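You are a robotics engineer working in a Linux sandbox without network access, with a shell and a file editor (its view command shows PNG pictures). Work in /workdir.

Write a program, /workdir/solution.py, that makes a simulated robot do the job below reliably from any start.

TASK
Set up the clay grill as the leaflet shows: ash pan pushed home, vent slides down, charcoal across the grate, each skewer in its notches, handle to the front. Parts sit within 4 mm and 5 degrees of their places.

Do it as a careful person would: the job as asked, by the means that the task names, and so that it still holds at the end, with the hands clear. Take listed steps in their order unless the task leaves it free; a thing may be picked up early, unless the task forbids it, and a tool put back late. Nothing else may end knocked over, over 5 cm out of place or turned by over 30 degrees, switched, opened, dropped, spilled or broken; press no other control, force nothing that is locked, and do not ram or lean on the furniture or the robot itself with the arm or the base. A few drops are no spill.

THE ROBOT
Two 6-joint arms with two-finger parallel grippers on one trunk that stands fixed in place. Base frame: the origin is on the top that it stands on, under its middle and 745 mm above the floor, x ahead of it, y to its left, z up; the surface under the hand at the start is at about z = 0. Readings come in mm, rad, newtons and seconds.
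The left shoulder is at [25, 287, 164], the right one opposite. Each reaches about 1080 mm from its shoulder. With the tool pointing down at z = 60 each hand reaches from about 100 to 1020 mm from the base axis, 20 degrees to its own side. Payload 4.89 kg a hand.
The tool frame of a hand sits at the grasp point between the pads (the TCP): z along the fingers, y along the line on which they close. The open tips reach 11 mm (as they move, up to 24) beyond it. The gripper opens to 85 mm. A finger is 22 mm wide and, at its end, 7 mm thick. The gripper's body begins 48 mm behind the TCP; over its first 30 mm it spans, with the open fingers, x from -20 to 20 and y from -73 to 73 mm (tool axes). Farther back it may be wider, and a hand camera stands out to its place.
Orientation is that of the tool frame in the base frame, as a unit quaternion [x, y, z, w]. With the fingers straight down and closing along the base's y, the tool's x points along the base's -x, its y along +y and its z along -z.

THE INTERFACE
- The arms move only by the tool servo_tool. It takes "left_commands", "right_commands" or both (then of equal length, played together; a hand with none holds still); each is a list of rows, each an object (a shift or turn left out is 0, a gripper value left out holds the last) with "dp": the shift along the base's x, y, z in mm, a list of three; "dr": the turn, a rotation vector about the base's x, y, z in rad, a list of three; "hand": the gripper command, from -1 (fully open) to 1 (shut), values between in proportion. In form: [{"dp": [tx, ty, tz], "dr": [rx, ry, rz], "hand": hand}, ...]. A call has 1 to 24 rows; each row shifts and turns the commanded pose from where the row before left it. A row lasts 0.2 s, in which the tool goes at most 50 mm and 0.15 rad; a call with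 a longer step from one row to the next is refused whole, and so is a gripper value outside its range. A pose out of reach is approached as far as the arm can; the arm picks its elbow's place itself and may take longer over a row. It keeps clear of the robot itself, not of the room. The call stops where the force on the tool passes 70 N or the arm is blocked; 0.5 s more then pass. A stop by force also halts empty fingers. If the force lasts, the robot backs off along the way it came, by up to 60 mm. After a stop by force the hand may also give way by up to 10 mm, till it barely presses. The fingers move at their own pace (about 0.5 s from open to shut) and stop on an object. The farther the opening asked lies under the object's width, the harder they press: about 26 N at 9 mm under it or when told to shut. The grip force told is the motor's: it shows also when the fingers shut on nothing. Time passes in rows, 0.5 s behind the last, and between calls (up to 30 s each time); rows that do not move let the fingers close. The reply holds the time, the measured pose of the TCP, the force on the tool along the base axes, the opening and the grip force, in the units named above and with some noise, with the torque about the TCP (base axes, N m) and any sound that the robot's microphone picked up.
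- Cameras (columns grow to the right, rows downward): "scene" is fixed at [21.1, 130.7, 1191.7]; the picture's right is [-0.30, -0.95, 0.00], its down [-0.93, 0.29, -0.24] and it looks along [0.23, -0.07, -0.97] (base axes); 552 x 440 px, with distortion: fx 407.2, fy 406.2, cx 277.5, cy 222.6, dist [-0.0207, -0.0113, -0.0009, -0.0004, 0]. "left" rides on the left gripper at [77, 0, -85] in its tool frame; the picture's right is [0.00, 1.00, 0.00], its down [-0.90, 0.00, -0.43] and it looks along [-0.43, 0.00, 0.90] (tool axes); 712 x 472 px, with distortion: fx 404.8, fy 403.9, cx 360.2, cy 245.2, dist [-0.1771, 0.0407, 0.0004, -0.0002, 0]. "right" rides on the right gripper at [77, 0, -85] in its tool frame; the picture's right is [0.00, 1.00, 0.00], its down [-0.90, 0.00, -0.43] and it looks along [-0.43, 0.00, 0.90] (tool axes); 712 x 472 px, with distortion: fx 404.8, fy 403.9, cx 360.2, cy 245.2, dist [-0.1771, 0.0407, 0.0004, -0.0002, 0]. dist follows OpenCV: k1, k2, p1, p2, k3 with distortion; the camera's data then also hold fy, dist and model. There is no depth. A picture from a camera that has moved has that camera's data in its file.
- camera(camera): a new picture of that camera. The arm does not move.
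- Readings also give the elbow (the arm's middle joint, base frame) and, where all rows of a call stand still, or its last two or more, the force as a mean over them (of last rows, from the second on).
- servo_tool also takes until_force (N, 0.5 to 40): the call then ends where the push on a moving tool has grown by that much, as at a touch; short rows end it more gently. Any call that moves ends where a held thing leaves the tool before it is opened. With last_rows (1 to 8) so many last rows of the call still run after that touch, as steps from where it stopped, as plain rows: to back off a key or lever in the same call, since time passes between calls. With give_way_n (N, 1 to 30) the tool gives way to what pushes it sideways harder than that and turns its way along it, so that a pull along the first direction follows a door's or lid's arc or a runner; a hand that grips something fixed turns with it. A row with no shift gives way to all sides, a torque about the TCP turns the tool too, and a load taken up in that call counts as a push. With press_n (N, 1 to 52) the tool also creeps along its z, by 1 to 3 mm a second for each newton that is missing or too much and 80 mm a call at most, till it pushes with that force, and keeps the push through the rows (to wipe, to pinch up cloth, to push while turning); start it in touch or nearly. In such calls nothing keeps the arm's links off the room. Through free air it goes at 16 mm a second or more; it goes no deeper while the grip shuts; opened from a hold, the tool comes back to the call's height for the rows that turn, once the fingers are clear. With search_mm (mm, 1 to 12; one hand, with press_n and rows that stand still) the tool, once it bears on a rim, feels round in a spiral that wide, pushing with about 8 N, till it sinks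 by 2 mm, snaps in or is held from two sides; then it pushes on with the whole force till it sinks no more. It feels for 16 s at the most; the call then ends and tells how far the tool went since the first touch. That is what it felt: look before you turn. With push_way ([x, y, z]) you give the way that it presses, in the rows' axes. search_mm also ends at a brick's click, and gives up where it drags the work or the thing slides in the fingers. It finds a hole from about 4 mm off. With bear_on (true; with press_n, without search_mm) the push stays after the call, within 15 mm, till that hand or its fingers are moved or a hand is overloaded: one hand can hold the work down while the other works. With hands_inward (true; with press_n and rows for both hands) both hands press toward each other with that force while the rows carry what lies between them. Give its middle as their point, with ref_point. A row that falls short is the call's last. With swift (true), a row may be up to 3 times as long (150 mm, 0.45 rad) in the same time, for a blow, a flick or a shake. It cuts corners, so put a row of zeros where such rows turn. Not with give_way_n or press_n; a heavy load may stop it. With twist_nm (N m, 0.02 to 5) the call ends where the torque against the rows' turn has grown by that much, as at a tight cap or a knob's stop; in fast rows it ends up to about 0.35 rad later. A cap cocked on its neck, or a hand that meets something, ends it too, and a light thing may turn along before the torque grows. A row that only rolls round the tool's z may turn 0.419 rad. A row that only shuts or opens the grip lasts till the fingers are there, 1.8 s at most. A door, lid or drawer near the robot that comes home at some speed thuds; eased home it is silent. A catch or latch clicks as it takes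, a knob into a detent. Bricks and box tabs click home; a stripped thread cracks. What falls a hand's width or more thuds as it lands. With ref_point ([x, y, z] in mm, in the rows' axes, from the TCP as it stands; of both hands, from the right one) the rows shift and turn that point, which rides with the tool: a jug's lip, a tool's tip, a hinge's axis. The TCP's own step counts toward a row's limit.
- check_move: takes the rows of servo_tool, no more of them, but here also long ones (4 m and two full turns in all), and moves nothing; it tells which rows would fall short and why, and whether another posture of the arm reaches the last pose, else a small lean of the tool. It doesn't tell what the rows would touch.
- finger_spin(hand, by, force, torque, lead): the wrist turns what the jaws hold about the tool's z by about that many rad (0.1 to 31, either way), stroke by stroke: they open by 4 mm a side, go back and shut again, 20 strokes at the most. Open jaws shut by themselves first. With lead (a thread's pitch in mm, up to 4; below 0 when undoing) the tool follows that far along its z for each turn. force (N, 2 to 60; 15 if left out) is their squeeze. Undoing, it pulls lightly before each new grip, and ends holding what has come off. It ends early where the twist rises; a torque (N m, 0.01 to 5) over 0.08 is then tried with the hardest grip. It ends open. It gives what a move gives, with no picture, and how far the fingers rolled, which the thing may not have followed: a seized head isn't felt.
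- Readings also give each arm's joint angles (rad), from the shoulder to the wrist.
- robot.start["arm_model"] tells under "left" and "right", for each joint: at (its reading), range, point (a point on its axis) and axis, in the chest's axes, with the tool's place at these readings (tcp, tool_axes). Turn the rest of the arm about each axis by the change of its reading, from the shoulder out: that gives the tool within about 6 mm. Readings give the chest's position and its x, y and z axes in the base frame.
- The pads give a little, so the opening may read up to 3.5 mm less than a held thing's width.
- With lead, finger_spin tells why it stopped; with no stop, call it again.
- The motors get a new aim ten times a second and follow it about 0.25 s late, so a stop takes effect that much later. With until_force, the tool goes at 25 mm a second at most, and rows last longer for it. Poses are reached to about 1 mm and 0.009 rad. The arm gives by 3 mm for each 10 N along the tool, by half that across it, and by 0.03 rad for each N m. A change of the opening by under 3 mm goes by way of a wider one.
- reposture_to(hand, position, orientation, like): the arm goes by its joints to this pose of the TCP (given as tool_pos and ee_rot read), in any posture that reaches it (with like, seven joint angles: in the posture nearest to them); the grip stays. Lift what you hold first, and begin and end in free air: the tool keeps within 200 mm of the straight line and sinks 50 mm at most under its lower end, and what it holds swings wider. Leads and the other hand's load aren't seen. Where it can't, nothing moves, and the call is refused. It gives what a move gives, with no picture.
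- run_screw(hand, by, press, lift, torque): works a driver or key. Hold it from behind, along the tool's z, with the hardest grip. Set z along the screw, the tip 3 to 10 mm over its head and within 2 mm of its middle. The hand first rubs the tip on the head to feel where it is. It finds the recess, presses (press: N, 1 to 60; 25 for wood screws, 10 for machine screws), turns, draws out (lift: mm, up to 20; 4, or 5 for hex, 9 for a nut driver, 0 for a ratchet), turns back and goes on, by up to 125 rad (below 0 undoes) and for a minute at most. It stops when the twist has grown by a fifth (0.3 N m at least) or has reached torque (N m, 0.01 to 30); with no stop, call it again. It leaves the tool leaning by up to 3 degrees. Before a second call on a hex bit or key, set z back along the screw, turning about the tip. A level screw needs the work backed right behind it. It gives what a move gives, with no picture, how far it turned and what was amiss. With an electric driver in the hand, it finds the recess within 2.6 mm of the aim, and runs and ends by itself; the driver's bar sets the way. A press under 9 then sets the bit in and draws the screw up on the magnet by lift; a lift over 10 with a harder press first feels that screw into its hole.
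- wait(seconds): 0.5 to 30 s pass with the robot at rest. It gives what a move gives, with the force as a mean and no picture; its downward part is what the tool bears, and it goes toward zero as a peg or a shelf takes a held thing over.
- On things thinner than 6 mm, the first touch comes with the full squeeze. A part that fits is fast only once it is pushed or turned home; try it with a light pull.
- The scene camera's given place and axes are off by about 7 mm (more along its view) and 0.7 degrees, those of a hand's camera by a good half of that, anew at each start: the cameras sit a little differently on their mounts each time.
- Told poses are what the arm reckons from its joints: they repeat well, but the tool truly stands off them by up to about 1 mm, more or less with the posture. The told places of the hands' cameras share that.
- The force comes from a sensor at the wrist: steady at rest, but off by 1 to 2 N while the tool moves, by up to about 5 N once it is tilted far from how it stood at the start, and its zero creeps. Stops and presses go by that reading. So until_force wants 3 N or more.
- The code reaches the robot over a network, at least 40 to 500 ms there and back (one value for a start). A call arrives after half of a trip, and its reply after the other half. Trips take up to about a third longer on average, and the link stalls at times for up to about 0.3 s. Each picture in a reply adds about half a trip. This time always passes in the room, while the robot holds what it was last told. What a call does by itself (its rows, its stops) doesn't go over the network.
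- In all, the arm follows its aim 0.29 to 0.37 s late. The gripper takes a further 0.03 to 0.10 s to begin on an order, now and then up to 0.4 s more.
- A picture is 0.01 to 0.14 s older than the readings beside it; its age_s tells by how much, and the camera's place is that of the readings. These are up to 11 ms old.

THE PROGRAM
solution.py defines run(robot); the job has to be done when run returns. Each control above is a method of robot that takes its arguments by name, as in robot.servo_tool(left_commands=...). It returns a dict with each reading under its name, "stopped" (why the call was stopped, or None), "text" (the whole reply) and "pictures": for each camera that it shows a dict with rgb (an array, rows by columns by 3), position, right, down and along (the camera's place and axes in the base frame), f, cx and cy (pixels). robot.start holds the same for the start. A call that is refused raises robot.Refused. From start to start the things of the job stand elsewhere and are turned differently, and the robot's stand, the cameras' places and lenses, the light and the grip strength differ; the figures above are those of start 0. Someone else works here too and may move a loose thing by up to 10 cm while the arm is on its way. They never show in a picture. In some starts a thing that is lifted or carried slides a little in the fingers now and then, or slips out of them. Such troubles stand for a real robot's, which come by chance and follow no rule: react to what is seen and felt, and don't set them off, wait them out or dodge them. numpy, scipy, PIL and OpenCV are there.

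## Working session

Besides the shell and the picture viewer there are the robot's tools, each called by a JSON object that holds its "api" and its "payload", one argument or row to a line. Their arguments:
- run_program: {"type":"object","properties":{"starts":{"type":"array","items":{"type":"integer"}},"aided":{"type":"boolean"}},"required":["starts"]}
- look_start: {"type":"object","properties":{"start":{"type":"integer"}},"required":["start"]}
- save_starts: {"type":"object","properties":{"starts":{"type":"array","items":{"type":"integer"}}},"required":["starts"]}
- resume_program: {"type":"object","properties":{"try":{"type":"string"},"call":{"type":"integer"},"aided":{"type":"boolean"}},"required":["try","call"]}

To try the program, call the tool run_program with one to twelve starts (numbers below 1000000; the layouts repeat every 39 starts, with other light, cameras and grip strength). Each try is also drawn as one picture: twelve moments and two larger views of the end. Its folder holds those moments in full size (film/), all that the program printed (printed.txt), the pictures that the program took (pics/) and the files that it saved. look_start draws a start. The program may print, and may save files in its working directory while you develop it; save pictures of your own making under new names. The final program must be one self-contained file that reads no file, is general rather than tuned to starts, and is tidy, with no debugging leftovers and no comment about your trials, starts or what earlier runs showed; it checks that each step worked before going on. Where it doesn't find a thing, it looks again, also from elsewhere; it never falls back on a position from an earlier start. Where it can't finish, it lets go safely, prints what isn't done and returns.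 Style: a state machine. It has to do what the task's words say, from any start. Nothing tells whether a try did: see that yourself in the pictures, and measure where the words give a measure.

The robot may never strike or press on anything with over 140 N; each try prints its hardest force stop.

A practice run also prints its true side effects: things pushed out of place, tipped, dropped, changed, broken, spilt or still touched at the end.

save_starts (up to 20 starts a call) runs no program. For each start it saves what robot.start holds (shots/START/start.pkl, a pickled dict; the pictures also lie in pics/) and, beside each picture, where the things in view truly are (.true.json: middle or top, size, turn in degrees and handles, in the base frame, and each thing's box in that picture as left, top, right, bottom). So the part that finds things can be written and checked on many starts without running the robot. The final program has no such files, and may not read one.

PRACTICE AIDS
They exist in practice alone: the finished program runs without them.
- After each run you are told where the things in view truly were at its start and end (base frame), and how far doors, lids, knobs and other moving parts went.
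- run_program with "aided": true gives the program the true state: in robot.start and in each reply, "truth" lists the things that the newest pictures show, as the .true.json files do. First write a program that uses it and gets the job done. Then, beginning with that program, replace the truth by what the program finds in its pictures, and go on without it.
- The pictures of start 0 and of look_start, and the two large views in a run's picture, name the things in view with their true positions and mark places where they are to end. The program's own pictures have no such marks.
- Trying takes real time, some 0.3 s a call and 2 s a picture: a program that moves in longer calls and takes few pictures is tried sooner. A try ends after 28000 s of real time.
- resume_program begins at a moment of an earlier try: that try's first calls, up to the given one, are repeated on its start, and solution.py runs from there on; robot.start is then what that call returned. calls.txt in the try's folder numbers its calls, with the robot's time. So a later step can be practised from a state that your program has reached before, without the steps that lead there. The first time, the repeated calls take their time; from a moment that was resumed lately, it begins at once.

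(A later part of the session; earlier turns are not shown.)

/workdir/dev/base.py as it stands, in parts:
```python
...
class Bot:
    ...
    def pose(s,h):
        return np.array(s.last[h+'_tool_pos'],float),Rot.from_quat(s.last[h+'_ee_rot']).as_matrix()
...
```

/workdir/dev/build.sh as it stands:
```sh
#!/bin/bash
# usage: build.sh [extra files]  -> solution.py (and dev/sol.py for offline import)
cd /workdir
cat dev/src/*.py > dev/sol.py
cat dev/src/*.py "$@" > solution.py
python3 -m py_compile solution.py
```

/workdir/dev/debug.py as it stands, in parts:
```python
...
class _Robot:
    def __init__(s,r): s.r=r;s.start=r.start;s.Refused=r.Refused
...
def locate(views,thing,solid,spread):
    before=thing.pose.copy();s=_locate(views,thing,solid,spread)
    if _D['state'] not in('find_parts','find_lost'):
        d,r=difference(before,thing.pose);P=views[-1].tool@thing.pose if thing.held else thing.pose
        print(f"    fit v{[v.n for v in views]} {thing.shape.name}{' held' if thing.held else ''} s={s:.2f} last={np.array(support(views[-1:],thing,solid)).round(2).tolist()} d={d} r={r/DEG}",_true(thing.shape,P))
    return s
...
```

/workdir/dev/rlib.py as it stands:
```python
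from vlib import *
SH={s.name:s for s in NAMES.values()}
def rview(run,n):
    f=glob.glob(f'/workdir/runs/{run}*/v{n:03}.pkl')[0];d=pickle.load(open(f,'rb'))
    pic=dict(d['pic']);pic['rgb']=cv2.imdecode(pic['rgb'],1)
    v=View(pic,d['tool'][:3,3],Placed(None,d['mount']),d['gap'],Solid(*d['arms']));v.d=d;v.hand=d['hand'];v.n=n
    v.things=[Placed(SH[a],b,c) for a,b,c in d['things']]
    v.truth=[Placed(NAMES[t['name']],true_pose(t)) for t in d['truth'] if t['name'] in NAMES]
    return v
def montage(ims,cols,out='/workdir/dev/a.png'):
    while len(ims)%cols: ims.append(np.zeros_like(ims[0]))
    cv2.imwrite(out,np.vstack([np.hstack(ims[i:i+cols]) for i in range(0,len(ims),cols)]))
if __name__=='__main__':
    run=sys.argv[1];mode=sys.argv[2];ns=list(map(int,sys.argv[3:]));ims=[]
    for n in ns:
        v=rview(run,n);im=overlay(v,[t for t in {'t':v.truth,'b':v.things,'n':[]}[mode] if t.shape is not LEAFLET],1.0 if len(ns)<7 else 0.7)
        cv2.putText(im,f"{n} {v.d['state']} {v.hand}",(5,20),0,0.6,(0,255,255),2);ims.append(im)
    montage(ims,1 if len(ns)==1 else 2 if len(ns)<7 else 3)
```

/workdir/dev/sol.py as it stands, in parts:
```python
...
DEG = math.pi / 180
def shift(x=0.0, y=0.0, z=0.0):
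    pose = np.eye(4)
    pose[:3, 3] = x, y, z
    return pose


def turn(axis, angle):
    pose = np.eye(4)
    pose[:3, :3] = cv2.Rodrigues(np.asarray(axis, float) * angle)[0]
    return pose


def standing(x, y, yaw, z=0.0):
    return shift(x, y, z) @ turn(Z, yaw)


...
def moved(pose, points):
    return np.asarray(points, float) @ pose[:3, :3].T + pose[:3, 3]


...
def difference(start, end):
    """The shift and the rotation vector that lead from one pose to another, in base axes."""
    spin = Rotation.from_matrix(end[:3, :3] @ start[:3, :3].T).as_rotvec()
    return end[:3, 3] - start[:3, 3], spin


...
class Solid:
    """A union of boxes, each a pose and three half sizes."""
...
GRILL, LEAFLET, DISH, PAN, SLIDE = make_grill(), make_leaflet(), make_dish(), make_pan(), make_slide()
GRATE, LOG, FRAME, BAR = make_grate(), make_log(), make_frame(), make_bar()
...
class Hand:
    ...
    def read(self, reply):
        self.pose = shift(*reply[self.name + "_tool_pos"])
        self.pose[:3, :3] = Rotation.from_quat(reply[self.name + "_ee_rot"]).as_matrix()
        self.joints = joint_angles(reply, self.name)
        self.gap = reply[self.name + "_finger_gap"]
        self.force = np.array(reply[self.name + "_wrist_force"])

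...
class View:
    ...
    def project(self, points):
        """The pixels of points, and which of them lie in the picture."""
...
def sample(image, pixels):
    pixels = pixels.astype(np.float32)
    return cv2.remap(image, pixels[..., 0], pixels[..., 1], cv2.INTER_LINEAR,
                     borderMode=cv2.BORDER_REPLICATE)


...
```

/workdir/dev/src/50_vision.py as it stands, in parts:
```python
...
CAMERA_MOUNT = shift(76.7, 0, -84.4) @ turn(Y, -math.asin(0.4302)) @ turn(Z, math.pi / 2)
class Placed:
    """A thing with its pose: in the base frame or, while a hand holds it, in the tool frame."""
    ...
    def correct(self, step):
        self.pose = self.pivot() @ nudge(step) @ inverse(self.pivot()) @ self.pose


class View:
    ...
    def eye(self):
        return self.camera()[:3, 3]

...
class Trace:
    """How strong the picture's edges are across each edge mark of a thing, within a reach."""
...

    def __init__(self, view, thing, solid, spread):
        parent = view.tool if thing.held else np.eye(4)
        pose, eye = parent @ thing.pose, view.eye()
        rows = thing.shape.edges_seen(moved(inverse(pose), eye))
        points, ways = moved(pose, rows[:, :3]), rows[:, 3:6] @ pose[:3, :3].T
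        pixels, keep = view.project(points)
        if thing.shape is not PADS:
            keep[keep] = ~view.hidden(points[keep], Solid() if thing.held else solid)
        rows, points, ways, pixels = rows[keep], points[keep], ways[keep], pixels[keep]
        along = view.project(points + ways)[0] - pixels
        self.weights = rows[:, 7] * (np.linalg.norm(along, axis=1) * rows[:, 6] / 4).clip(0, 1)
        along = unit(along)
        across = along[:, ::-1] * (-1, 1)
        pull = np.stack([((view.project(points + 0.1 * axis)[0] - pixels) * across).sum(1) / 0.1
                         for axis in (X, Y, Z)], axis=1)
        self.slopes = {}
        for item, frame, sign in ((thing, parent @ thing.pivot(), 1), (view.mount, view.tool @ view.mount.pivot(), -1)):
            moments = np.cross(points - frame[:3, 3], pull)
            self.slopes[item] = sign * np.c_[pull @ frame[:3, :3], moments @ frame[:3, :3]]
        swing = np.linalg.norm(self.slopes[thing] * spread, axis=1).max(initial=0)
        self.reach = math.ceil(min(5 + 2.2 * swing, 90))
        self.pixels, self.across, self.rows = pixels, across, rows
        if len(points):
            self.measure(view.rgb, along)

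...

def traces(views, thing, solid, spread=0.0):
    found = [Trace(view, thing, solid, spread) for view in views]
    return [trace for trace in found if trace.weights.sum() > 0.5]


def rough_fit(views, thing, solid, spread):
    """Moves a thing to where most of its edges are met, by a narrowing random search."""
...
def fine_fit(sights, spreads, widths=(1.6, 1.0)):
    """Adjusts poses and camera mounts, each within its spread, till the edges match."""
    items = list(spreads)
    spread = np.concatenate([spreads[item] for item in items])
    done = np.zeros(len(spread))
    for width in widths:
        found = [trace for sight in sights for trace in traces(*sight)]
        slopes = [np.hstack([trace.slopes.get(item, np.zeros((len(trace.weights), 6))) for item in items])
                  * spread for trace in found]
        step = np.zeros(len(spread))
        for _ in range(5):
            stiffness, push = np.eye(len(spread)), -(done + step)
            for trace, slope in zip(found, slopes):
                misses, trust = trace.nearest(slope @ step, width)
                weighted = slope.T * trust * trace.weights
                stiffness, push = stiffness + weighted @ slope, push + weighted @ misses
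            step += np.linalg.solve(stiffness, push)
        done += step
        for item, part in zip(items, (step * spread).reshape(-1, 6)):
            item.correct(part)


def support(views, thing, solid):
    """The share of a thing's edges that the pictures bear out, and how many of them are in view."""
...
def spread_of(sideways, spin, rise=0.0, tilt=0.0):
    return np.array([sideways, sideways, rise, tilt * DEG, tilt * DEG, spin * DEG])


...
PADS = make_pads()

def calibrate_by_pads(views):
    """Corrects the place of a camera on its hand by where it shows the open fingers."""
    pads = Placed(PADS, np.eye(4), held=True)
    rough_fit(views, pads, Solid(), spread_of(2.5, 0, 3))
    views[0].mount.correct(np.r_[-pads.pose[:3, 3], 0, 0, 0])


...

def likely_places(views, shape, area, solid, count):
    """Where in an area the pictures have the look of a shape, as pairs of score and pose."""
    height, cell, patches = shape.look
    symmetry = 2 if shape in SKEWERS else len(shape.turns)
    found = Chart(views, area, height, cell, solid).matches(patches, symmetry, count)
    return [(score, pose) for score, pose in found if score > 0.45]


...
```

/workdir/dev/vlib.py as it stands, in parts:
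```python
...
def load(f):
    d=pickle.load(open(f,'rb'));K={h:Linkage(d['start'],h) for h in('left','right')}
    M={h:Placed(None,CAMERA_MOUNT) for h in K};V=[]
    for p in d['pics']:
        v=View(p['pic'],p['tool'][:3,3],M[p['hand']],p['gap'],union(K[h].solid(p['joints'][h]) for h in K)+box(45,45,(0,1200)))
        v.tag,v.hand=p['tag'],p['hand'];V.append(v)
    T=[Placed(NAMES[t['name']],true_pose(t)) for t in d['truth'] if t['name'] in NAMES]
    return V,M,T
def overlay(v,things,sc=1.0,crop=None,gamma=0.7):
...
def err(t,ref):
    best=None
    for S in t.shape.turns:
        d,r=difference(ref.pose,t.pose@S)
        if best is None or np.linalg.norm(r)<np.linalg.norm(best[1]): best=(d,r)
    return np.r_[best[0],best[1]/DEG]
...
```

View /workdir/dev/a.png

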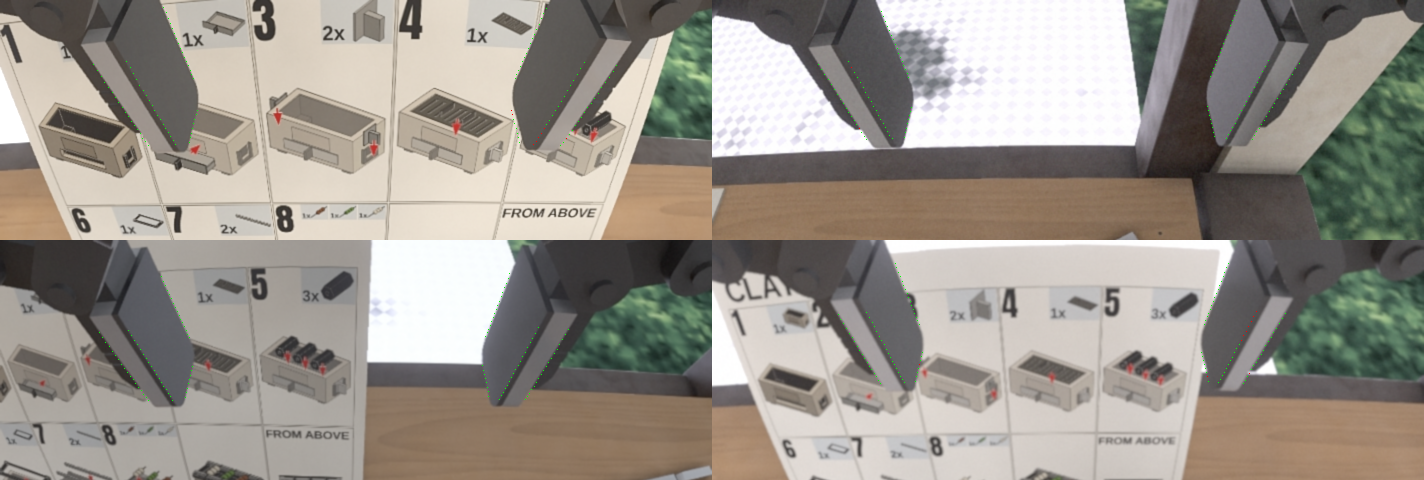

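```bash
cd /workdir/dev && python3 - <<'E'
import re
p='src/50_vision.py';s=open(p).read()
s=s.replace('''    def __init__(self, view, thing, solid, spread):
        parent''','''    def __init__(self, view, thing, solid, spread, reach):
        parent''')
s=s.replace("self.reach = math.ceil(min(5 + 2.2 * swing, 90))","self.reach = math.ceil(min(reach + 2.2 * swing, 90))")
s=s.replace('''def traces(views, thing, solid, spread=0.0):
    found = [Trace(view, thing, solid, spread) for view in views]''','''def traces(views, thing, solid, spread=0.0, reach=5.0):
    found = [Trace(view, thing, solid, spread, reach) for view in views]''')
s=s.replace("found = [trace for sight in sights for trace in traces(*sight)]","found = [trace for sight in sights for trace in traces(*sight, reach=2 + 2 * width)]")
old=s[s.index("def calibrate_by_pads"):s.index("def likely_places")]
new='''def best_fit(views, thing, solid, spread, starts):
    """Fits a thing from each of some poses, keeps the fit with the most support and returns that."""
    fits = []
    for thing.pose in starts:
        fits.append((locate(views, thing, solid, spread), thing.pose))
    backing, thing.pose = max(fits, key=lambda fit: fit[0])
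    return backing


def calibrate_by_pads(views):
    """Corrects the place of a camera on its hand by where it shows the open fingers."""
    pads, spread = Placed(PADS, np.eye(4), held=True), spread_of(2.5, 0, 4)
    best_fit(views[:2], pads, Solid(), spread, [shift(x, y) for x in range(-10, 11, 5) for y in range(-10, 11, 5)])
    best_fit(views, pads, Solid(), spread, [shift(*pads.pose[:2, 3], z) for z in range(-18, 19, 4)])
    views[0].mount.correct(np.r_[-pads.pose[:3, 3], 0, 0, 0])


def calibrate_by_grill(views, grill):
    """Corrects a camera's mount and the grill's pose together, and returns the grill's support."""
    pads = Placed(PADS, np.eye(4), held=True)
    rough_fit(views, grill, Solid(), spread_of(4, 2))
    spreads = {grill: spread_of(5, 2, 0.3), views[0].mount: spread_of(3, 0.5, 3, 0.5)}
    for widths in ((7, 7, 5, 4), (2.5, 1.6, 1, 1)):
        fine_fit([(views, grill, Solid()), (views[-1:], pads, Solid())], spreads, widths)
    return min(support([view], grill, Solid())[0] for view in views[-2:])


'''
s=s.replace(old,new)
open(p,'w').write(s)
E
./build.sh dev/debug.py; cat > c1.py <<'E'
from rlib import *
def views(run):
    V=[]
    for n in range(1,15):
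        try: v=rview(run,n)
        except IndexError: break
        if v.d['state'] in('survey','calibrate'): V.append(v)
    M={h:Placed(None,CAMERA_MOUNT) for h in('left','right')}
    for v in V: v.mount=M[v.hand]
    g=[t for v in V for t in v.truth if t.shape is GRILL]
    return V,M,g[0] if g else None
if __name__=='__main__':
  rng=np.random.default_rng(1)
  for run in sys.argv[1:]:
    V,M,g0=views(run)
    for h in('right','left'):
      W=[v for v in V if v.hand==h]
      for k in range(6):
        g=Placed(GRILL,standing(*rng.normal(size=2)*3,0)@g0.pose@turn(Z,rng.normal()*DEG));M[h].pose=CAMERA_MOUNT
        if k: M[h].correct(rng.normal(size=6)*[1.5,1.5,1.5,.5*DEG,.5*DEG,.5*DEG])
        t=time.time();calibrate_by_pads([v for v in W if v.d['state']=='survey'])
        s=calibrate_by_grill(W,g);d,r=difference(CAMERA_MOUNT,M[h].pose)
        print(run,h,round(s,2),d,r/DEG,err(g,g0)[[0,1,2,5]],round(time.time()-t,1))
E
python3 c1.py 013_start18 013_start4 013_start15
```

```text
013_start18 right 0.99 [-0.32  0.75 -3.39] [ 0.2   0.34 -0.06] [-0.55 -0.5  -0.81 -0.14] 1.1
013_start18 right 0.99 [-0.32  0.75 -3.39] [ 0.2   0.34 -0.06] [-0.55 -0.5  -0.81 -0.14] 1.1
013_start18 right 0.99 [-0.32  0.75 -3.39] [ 0.2   0.34 -0.06] [-0.55 -0.5  -0.81 -0.14] 1.1
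013_start18 right 0.99 [-0.32  0.75 -3.39] [ 0.2   0.34 -0.06] [-0.55 -0.5  -0.81 -0.14] 1.1
013_start18 right 0.99 [-0.32  0.75 -3.39] [ 0.2   0.34 -0.06] [-0.55 -0.5  -0.81 -0.14] 1.2
013_start18 right 0.99 [-0.32  0.75 -3.4 ] [ 0.2   0.34 -0.06] [-0.55 -0.5  -0.81 -0.14] 1.1
013_start18 left 0.99 [-8.98  0.52 13.88] [-0.49  0.2   0.11] [-0.16 -0.01 -0.53 -0.16] 1.2
013_start18 left 0.99 [-8.98  0.52 13.88] [-0.49  0.2   0.11] [-0.16 -0.01 -0.53 -0.16] 1.2
013_start18 left 0.99 [-8.98  0.52 13.88] [-0.49  0.2   0.11] [-0.16 -0.01 -0.53 -0.16] 1.2
013_start18 left 0.99 [-8.98  0.52 13.88] [-0.49  0.2   0.11] [-0.16 -0.01 -0.53 -0.16] 1.2
013_start18 left 0.99 [-8.98  0.52 13.88] [-0.49  0.2   0.11] [-0.16 -0.01 -0.53 -0.16] 1.3
013_start18 left 0.99 [-8.98  0.52 13.88] [-0.49  0.2   0.11] [-0.16 -0.01 -0.53 -0.16] 1.3
013_start4 right 0.99 [ 0.46  3.67 -3.32] [-0.02  0.08 -0.27] [-0.32  0.94 -0.25  0.12] 1.2
013_start4 right 0.99 [ 0.46  3.67 -3.32] [-0.02  0.08 -0.27] [-0.32  0.94 -0.25  0.12] 1.2
013_start4 right 0.99 [ 0.46  3.67 -3.32] [-0.02  0.08 -0.27] [-0.32  0.94 -0.25  0.12] 1.3
013_start4 right 0.99 [ 0.46  3.67 -3.33] [-0.02  0.08 -0.27] [-0.32  0.94 -0.24  0.12] 1.3
013_start4 right 0.99 [ 0.46  3.67 -3.32] [-0.02  0.08 -0.27] [-0.32  0.94 -0.25  0.12] 1.3
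013_start4 right 0.99 [ 0.46  3.67 -3.32] [-0.02  0.08 -0.27] [-0.32  0.94 -0.25  0.12] 1.3
013_start4 left 0.99 [-1.   1.3 -1.2] [-0.27 -0.11 -0.12] [ 0.41  0.12 -0.67 -0.07] 1.3
013_start4 left 0.99 [-1.   1.3 -1.2] [-0.27 -0.11 -0.12] [ 0.41  0.12 -0.67 -0.07] 1.4
013_start4 left 0.99 [-0.99  1.3  -1.2 ] [-0.27 -0.11 -0.12] [ 0.41  0.12 -0.67 -0.07] 1.4
013_start4 left 0.99 [-0.99  1.3  -1.2 ] [-0.27 -0.11 -0.12] [ 0.41  0.12 -0.67 -0.07] 1.4
013_start4 left 0.99 [-1.   1.3 -1.2] [-0.27 -0.11 -0.12] [ 0.41  0.12 -0.67 -0.07] 1.4
013_start4 left 0.99 [-1.   1.3 -1.2] [-0.27 -0.11 -0.12] [ 0.41  0.12 -0.67 -0.07] 1.4
013_start15 right 0.99 [-2.09  0.95  4.75] [-0.19 -0.06  0.63] [-0.6  -0.   -0.2   0.43] 1.3
013_start15 right 0.99 [-2.09  0.95  4.75] [-0.19 -0.07  0.63] [-0.6  -0.   -0.2   0.43] 1.4
013_start15 right 0.99 [-2.09  0.95  4.74] [-0.19 -0.06  0.63] [-0.6  -0.   -0.19  0.43] 1.2
013_start15 right 0.99 [-2.09  0.95  4.75] [-0.19 -0.06  0.63] [-0.6  -0.   -0.2   0.43] 1.3
013_start15 right 0.99 [-2.09  0.95  4.75] [-0.19 -0.06  0.63] [-0.6  -0.   -0.2   0.43] 1.3
013_start15 right 0.99 [-2.09  0.95  4.74] [-0.19 -0.06  0.63] [-0.6  -0.   -0.19  0.43] 1.3
013_start15 left 0.99 [ 0.92  1.09 -3.02] [ 0.11  0.45 -0.1 ] [-0.26 -0.6   0.57  0.36] 1.4
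013_start15 left 0.99 [ 0.92  1.09 -3.03] [ 0.11  0.45 -0.1 ] [-0.26 -0.6   0.57  0.36] 1.3
013_start15 left 0.99 [ 0.92  1.09 -3.02] [ 0.11  0.45 -0.1 ] [-0.26 -0.6   0.57  0.36] 1.4
013_start15 left 0.99 [ 0.92  1.09 -3.03] [ 0.11  0.45 -0.1 ] [-0.26 -0.6   0.58  0.36] 1.4
013_start15 left 0.99 [ 0.92  1.09 -3.02] [ 0.11  0.45 -0.1 ] [-0.26 -0.6   0.57  0.36] 1.5
013_start15 left 0.99 [ 0.92  1.09 -3.02] [ 0.11  0.45 -0.1 ] [-0.26 -0.6   0.57  0.36] 1.5
```

```bash
cd /workdir/dev && grep -n "grate" ../runs/013_start4/printed.txt | head -20; grep -n "grate" ../runs/013_start15/printed.txt | head; python3 -c "
import json,glob
for t in json.load(open('../shots/4/pics/000_scene.true.json')) if glob.glob('../shots/4/pics/000_scene.true.json') else []: print(t)
" | head -30; ls ../shots/4/pics
```

```text
1:   found [('grill', 460, 30, -87), ('leafle', 685, 243, -91), ('rim fr', 458, 379, 90), ('ash pa', 275, 79, -80), ('grate', 212, 317, 62), ('log', 207, -252, 72), ('log', 122, -105, 65), ('log', 297, -87, 96), ('notche', 557, 331, 90), ('notche', 606, -156, 112), ('dish', 415, -346, 108), ('dumpli', 429, -341, -72), ('leek s', 445, -391, -72), ('meatba', 413, -292, -72), ('vent s', 317, -190, -95), ('vent s', 470, -186, 112)] cpu 11.8
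32:[119 t=239] PLAN grate at [212.4 316.8   0. ] -> grate right lean 10 x [-0.  -1.  -0.2] open 85 cost 2.8 cpu 0.2
33:    fit v[33] grate s=0.96 last=[0.96, 421.0] d=[ 0.1 -0.3  0.9] r=[0.  0.  0.2] vs truth [-0.5  0.5  0.9] yaw 0.2 tilt 0.0/0
34:    fit v[33, 34] grate s=0.94 last=[0.91, 389.0] d=[ 0.1 -0.  -0. ] r=[0. 0. 0.] vs truth [-0.4  0.5  0.9] yaw 0.2 tilt 0.0/0
35:Setback: the fingers read 70.0 mm on the grate
36:   found [('grill', 460, 30, -87), ('leafle', 685, 243, -91), ('rim fr', 458, 379, 90), ('log', 207, -252, 72), ('log', 122, -105, 65), ('log', 297, -87, 96), ('notche', 557, 331, 90), ('notche', 606, -156, 112), ('dish', 415, -346, 108), ('dumpli', 429, -341, -72), ('leek s', 445, -391, -72), ('meatba', 413, -292, -72), ('ash pa', 435, 28, -87), ('vent s', 468, -110, -87), ('vent s', 453, 171, 93), ('grate', 212, 317, 62)] cpu 0.3
37:[136 t=274] PLAN grate at [212.4 316.9   0. ] -> grate right lean 10 x [-0.  -1.  -0.2] open 85 cost 2.8 cpu 0.2
38:    fit v[36] grate s=0.97 last=[0.97, 421.0] d=[-0.2  0.3  1. ] r=[0.  0.  0.3] vs truth [-0.8  1.1  1. ] yaw 0.2 tilt 0.0/0
39:    fit v[36, 37] grate s=0.93 last=[0.9, 393.0] d=[ 0.2 -0.   0.2] r=[0. 0. 0.] vs truth [-0.6  1.1  1.3] yaw 0.2 tilt 0.0/0
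40:Setback: the fingers read 70.0 mm on the grate
41:   found [('grill', 460, 30, -87), ('leafle', 685, 243, -91), ('rim fr', 458, 379, 90), ('log', 207, -252, 72), ('log', 122, -105, 65), ('log', 297, -87, 96), ('notche', 557, 331, 90), ('notche', 606, -156, 112), ('dish', 415, -346, 108), ('dumpli', 429, -341, -72), ('leek s', 445, -391, -72), ('meatba', 413, -292, -72), ('ash pa', 435, 28, -87), ('vent s', 468, -110, -87), ('vent s', 453, 171, 93), ('grate', 213, 317, 62)] cpu 0.3
42:[154 t=316] PLAN grate at [212.9 316.9   0. ] -> grate right lean 10 x [-0.  -1.  -0.2] open 85 cost 2.8 cpu 0.2
43:Setback: there is no way to the grate
44:   found [('grill', 460, 30, -87), ('leafle', 685, 243, -91), ('rim fr', 458, 379, 90), ('log', 207, -252, 72), ('log', 122, -105, 65), ('log', 297, -87, 96), ('notche', 557, 331, 90), ('notche', 606, -156, 112), ('dish', 415, -346, 108), ('dumpli', 429, -341, -72), ('leek s', 445, -391, -72), ('meatba', 413, -292, -72), ('ash pa', 435, 28, -87), ('vent s', 468, -110, -87), ('vent s', 453, 171, 93), ('grate', 213, 317, 62)] cpu 0.0
45:[158 t=323] PLAN grate at [212.9 316.9   0. ] -> grate right lean 10 x [0.  1.  0.2] open 85 cost 2.8 cpu 0.2
46:Setback: there is no way to the grate
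47:   found [('grill', 460, 30, -87), ('leafle', 685, 243, -91), ('rim fr', 458, 379, 90), ('log', 207, -252, 72), ('log', 122, -105, 65), ('log', 297, -87, 96), ('notche', 557, 331, 90), ('notche', 606, -156, 112), ('dish', 415, -346, 108), ('dumpli', 429, -341, -72), ('leek s', 445, -391, -72), ('meatba', 413, -292, -72), ('ash pa', 435, 28, -87), ('vent s', 468, -110, -87), ('vent s', 453, 171, 93), ('grate', 213, 317, 62)] cpu 0.0
48:[161 t=327] PLAN grate at [212.9 316.9   0. ] -> grate right lean 0 x [-0. -1. -0.] open 85 cost 3.7 cpu 0.2
49:Setback: there is no way to the grate
50:   found [('grill', 460, 30, -87), ('leafle', 685, 243, -91), ('rim fr', 458, 379, 90), ('log', 207, -252, 72), ('log', 122, -105, 65), ('log', 297, -87, 96), ('notche', 557, 331, 90), ('notche', 606, -156, 112), ('dish', 415, -346, 108), ('dumpli', 429, -341, -72), ('leek s', 445, -391, -72), ('meatba', 413, -292, -72), ('ash pa', 435, 28, -87), ('vent s', 468, -110, -87), ('vent s', 453, 171, 93), ('grate', 213, 317, 62)] cpu 0.0
1:   found [('grill', 419, 95, -90), ('leafle', 645, 331, -91), ('rim fr', 402, 423, 93), ('ash pa', 243, 118, -84), ('grate', 245, 368, 86), ('log', 149, -62, 167), ('log', 196, -165, 130), ('log', 255, -13, 89), ('notche', 507, 380, 90), ('notche', 610, -102, 69), ('dish', 397, -308, 94), ('dumpli', 411, -307, -86), ('leek s', 415, -359, -86), ('meatba', 408, -255, -86), ('vent s', 487, -116, 100), ('vent s', 324, -141, -94)] cpu 11.6
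4:   found [('grill', 419, 95, -90), ('leafle', 645, 331, -91), ('rim fr', 402, 423, 93), ('ash pa', 243, 118, -84), ('grate', 245, 368, 86), ('log', 149, -62, 167), ('log', 196, -165, 130), ('log', 255, -13, 89), ('notche', 507, 380, 90), ('notche', 610, -102, 69), ('dish', 397, -308, 94), ('dumpli', 411, -307, -86), ('leek s', 415, -359, -86), ('meatba', 408, -255, -86), ('vent s', 487, -116, 100), ('vent s', 324, -141, -94)] cpu 0.0
7:   found [('grill', 419, 95, -90), ('leafle', 645, 331, -91), ('rim fr', 402, 423, 93), ('ash pa', 243, 118, -84), ('grate', 245, 368, 86), ('log', 149, -62, 167), ('log', 196, -165, 130), ('log', 255, -13, 89), ('notche', 507, 380, 90), ('notche', 610, -102, 69), ('dish', 397, -308, 94), ('dumpli', 411, -307, -86), ('leek s', 415, -359, -86), ('meatba', 408, -255, -86), ('vent s', 487, -116, 100), ('vent s', 324, -141, -94)] cpu 0.0
10:   found [('grill', 419, 95, -90), ('leafle', 645, 331, -91), ('rim fr', 402, 423, 93), ('ash pa', 243, 118, -84), ('grate', 245, 368, 86), ('log', 149, -62, 167), ('log', 196, -165, 130), ('log', 255, -13, 89), ('notche', 507, 380, 90), ('notche', 610, -102, 69), ('dish', 397, -308, 94), ('dumpli', 411, -307, -86), ('leek s', 415, -359, -86), ('meatba', 408, -255, -86), ('vent s', 487, -116, 100), ('vent s', 324, -141, -94)] cpu 0.0
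33:[115 t=217] PLAN grate at [244.7 368.2   0. ] -> grate left lean 20 x [0.  0.9 0.3] open 85 cost 4.0 cpu 0.6
34:    fit v[30] grate s=0.99 last=[0.99, 453.33] d=[ 0.6 -0.4  1. ] r=[ 0.  0. -0.] vs truth [ 0.3 -0.3  1. ] yaw 0.3 tilt 0.0/0
35:    fit v[30, 31] grate s=0.97 last=[0.93, 363.0] d=[0.3 0.1 0.2] r=[ 0.  0. -0.] vs truth [ 0.6 -0.2  1.2] yaw 0.3 tilt 0.0/0
36:Setback: the fingers read 69.8 mm on the grate
37:   found [('grill', 419, 95, -90), ('leafle', 645, 331, -91), ('rim fr', 402, 423, 93), ('log', 149, -62, 167), ('log', 196, -165, 130), ('log', 255, -13, 89), ('notche', 507, 380, 90), ('notche', 610, -102, 69), ('dish', 397, -308, 94), ('dumpli', 411, -307, -86), ('leek s', 415, -359, -86), ('meatba', 408, -255, -86), ('ash pa', 395, 94, -90), ('vent s', 419, -45, -90), ('vent s', 419, 236, 92), ('grate', 244, 367, 86)] cpu 0.3
38:[129 t=238] PLAN grate at [244.4 367.4   0. ] -> grate left lean 20 x [0.  0.9 0.3] open 85 cost 4.0 cpu 0.6
time_s
things
000_left.json
000_left.png
000_left.true.json
000_right.json
000_right.png
000_right.true.json
000_scene.json
000_scene.png
000_scene.true.json
```

```bash
cd /workdir/dev && cat > g1.py <<'E'
from rlib import *
a=rview('013_start15',30);b=rview('013_start4',34);c=rview('013_start15',31)
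ims=[]
for v in (a,c):
    t=[t for t in v.things if t.shape is GRATE]
    ims.append(overlay(v,t,1.4,gamma=0.55))
montage(ims,2)
print([t for t in a.d['truth'] if 'grate' in t['name']])
E
python3 g1.py
```

```text
[{'name': 'fire grate', 'centre': [245.0, 368.0, 11.0], 'size': [210.0, 96.0, 22.0], 'yaw': -94.0, 'tilt': 0, 'foot_top_z': [0.0, 22.0]}]
```

View /workdir/dev/a.png

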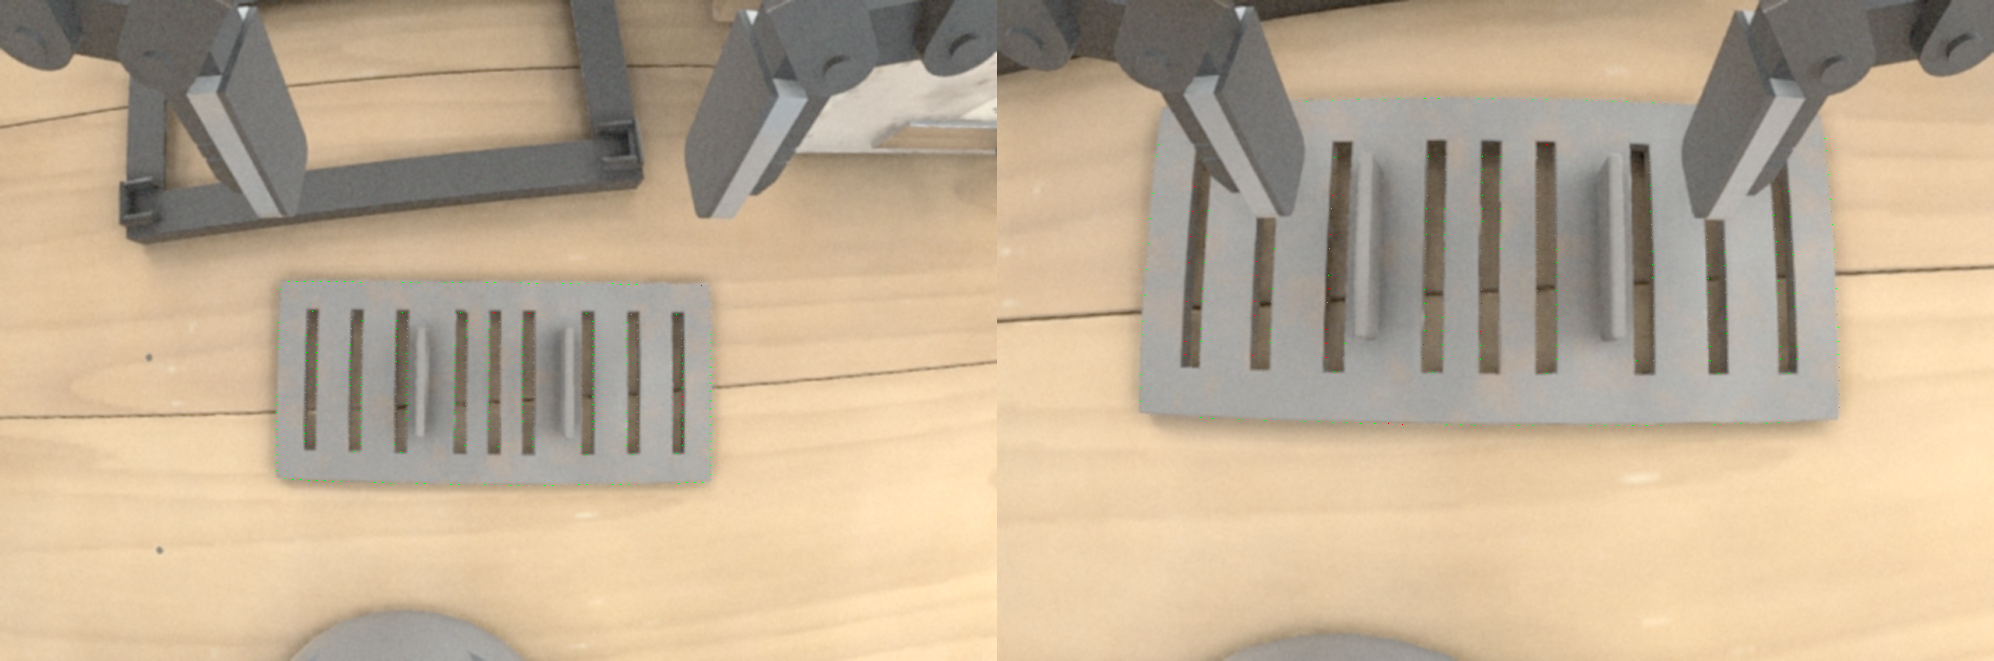

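```bash
cd /workdir/dev && cat > ortho.py <<'E'
from rlib import *
def ortho(v,P,xr,yr,z,sc=8,gamma=0.6,axes='xy'):
    xs,ys=np.meshgrid(np.arange(xr[0],xr[1],1/sc),np.arange(yr[1],yr[0],-1/sc))
    c={'xy':(xs,ys,0*xs+z),'xz':(xs,0*xs+z,ys),'yz':(0*xs+z,xs,ys)}[axes]
    px=v.project(moved(P,np.dstack(c).reshape(-1,3)))[0].reshape(*xs.shape,2)
    im=sample(v.rgb,px)[:,:,::-1];im=(255*(im/np.percentile(im,99.5)).clip(0,1)**gamma).astype(np.uint8).copy()
    for x in range(int(np.ceil(xr[0]/5))*5,int(xr[1]),5):
        u=int((x-xr[0])*sc);cv2.line(im,(u,0),(u,10),(0,0,255),1)
        if x%10==0: cv2.putText(im,str(x),(u-10,24),0,0.4,(0,0,255),1)
    for y in range(int(np.ceil(yr[0]/5))*5,int(yr[1]),5):
        u=int((yr[1]-y)*sc);cv2.line(im,(0,u),(10,u),(0,0,255),1)
        if y%10==0: cv2.putText(im,str(y),(12,u+4),0,0.4,(0,0,255),1)
    return im
if __name__=='__main__':
    ims=[]
    for run,n in(('013_start15',31),('013_start4',34)):
        v=rview(run,n);t=[t for t in v.things if t.shape is GRATE][0]
        ims.append(ortho(v,t.pose,(-50,50),(-35,35),22,7))
    montage(ims,2)
E
python3 ortho.py
```

```text
(no output)
```

View /workdir/dev/a.png

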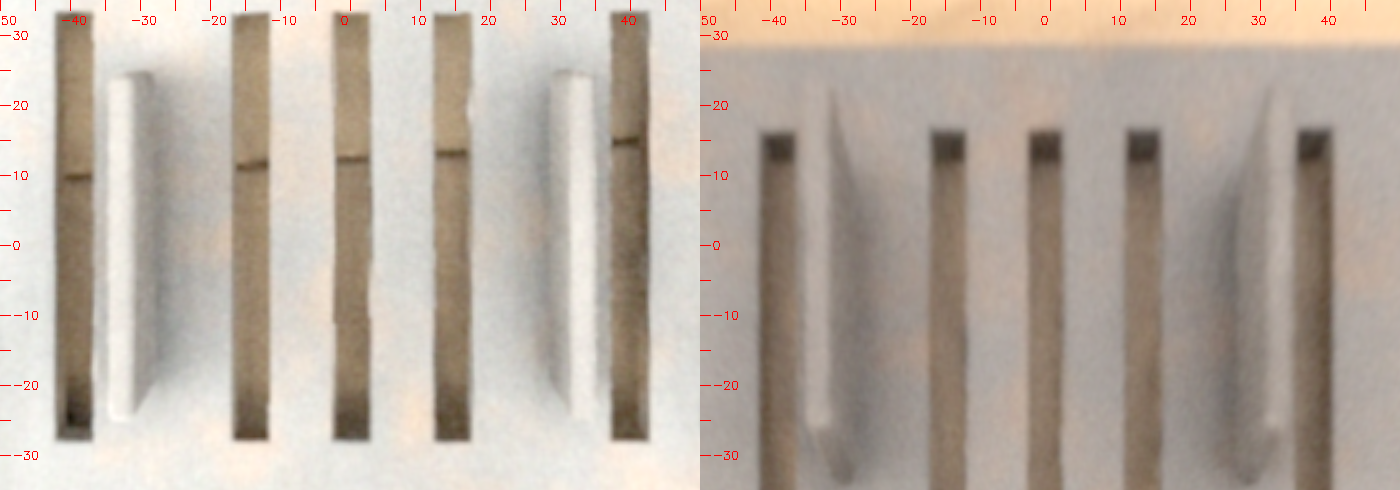

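```bash
cd /workdir/dev && grep -v found ../runs/013_start1/printed.txt | cut -c1-190 | sed -n 8,40p; python3 rlib.py 013_start1 b 22 26 27 28
```

```text
      stop: stopped in row 10 (left hand): the force on the tool changed by as much as was asked; the commanded pose now lies on the row's line, as far along as the tool got [-1.  -0.2  0.3]
    seated off [-0.7 -0.2  0.2] [ 0.1  0.1 -0. ] force [-1.  -0.2  0.3] tries 0
    fit v[18, 19] ash pan s=0.92 last=[0.9, 227.43] d=[-0.7 -1.  -2.9] r=[-0.1  0.6 -0.1] vs truth [ 0.3 -1.1 -2.5] yaw 0.2 tilt 0.6/0
[60 t=129] PLAN vent slide at [ 371.6 -149.7    0. ] -> right vent slide left lean 25 x [-0.9  0.   0.4] open 28 cost 2.9 cpu 0.6
    fit v[20] vent slide s=0.96 last=[0.96, 115.98] d=[ 0.4 -0.1 -0.2] r=[0.  0.  0.1] vs truth [-0.1  0.2 -0.2] yaw -0.2 tilt 0.0/0
    fit v[20, 21] vent slide s=0.51 last=[0.05, 114.9] d=[-0.  0. -0.] r=[0. 0. 0.] vs truth [ 30.9 -67.8  -0.2] yaw -12.2 tilt 0.0/0
Setback: the vent slide is not where it was seen
[73 t=149] PLAN vent slide at [ 504.8 -157.1    0. ] -> right vent slide left lean 0 x [-1.  0. -0.] open 28 cost 7.8 cpu 0.4
    fit v[23] vent slide s=0.90 last=[0.9, 108.03] d=[ 0.3  0.2 -0.2] r=[0.  0.  0.3] vs truth [ 0.1  0.1 -0.2] yaw -0.3 tilt 0.0/0
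    fit v[23, 24] vent slide s=0.87 last=[0.84, 112.83] d=[-0.2  0.   0.1] r=[ 0.   0.  -0.1] vs truth [-0.1  0.1 -0.1] yaw -0.3 tilt 0.0/0
    gap 9.9 force [-0.3 -0.2 -0.6]
    fit v[25] vent slide held s=0.81 last=[0.81, 85.49] d=[ 0.9 -0.1 -0. ] r=[-0.   1.4 -0.1] vs truth [-0.4 -0.9  0.3] yaw -0.2 tilt 1.0/0
      stop: stopped in row 10 (left hand): the force on the tool changed by as much as was asked; the commanded pose now lies on the row's line, as far along as the tool got [0.1 0.  1.7] []
    seated off [ 0.4 -0.6  0.8] [-0.1 -0.1  0.4] force [0.1 0.  1.7] tries 0
    fit v[26, 27] vent slide s=0.80 last=[0.8, 95.32] d=[-1.1  0.8 -1. ] r=[ 0.5  0.6 -0.2] vs truth [-0.1  1.4 -1.7] yaw 0.2 tilt 0.8/0
[100 t=199] PLAN vent slide at [340.8 -81.3   0. ] -> [320.  -89.8] left lean 0 x [-0. -1. -0.] open 17 cost 9.8 cpu 0.8
    fit v[28] vent slide s=0.93 last=[0.93, 111.45] d=[ 0.4  0.1 -0.3] r=[ 0.   0.  -0.2] vs truth [ 0.2 -0.2 -0.3] yaw -0.1 tilt 0.0/0
    fit v[28, 29] vent slide s=0.93 last=[0.9, 94.78] d=[-0.   0.1  0.1] r=[ 0.   0.  -0.1] vs truth [ 0.2 -0.1 -0.2] yaw -0.1 tilt 0.0/0
    gap 2.9 force [ 0.  -0.1  0.1]
    fit v[30] vent slide held s=0.51 last=[0.51, 11.18] d=[-2.1  0.8  8.7] r=[-0.2 -1.6 -0.9] vs truth [ 1.6  0.2 -9.1] yaw 0.7 tilt 1.5/0
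    fit v[30] vent slide held s=0.00 last=[0.0, 0.0] d=[-35.4   1.4  13.8] r=[ 1.6 -7.7 -3.4] vs truth [ 32.5   1.3 -14.5] yaw 3.1 tilt 7.8/0
Setback: the vent slide is not seen in the hand
    fit v[31] vent slide held s=0.54 last=[0.54, 11.94] d=[-1.1  0.7  8.2] r=[ 0.   0.1 -1.8] vs truth [ -0.1   0.9 -10.2] yaw 1.9 tilt 0.1/0
    fit v[31] vent slide held s=0.47 last=[0.47, 13.86] d=[-3.5  0.4 10.1] r=[ 0.5 -4.4 -1.2] vs truth [  0.1   1.6 -12.2] yaw 1.3 tilt 4.7/0
Setback: the vent slide is not seen in the hand
    fit v[32] vent slide held s=0.52 last=[0.52, 10.88] d=[-1.6  0.4  8.9] r=[ 0.2  1.1 -1. ] vs truth [ 0.1  2.3 -9.5] yaw 1.1 tilt 1.3/0
    fit v[32] vent slide held s=0.55 last=[0.55, 11.28] d=[-2.6  0.4  9.9] r=[-0.2 -0.1 -0.7] vs truth [  0.3   2.9 -10.5] yaw 0.8 tilt 0.5/0
Setback: the vent slide is not seen in the hand
    fit v[33] vent slide held s=0.53 last=[0.53, 10.89] d=[-0.4  0.5  8.1] r=[ 0.1  4.  -1.3] vs truth [ 0.1  2.  -9.1] yaw 1.3 tilt 4.1/0
    fit v[33] vent slide held s=0.55 last=[0.55, 10.88] d=[-2.5  0.3  9.7] r=[ 0.2 -0.4 -0.7] vs truth [  0.2   2.5 -10.6] yaw 0.8 tilt 0.2/0
Setback: the vent slide is not seen in the hand
    fit v[34] vent slide held s=0.57 last=[0.57, 11.6] d=[-1.8  0.5  9.4] r=[-0.2  1.3 -1.2] vs truth [ -0.4   2.4 -10.3] yaw 0.8 tilt 1.3/0
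    fit v[34] vent slide held s=0.56 last=[0.56, 11.69] d=[-2.1  0.8  9.4] r=[-0.6  0.  -1.6] vs truth [ -0.4   2.2 -10.3] yaw 1.2 tilt 0.2/0
```

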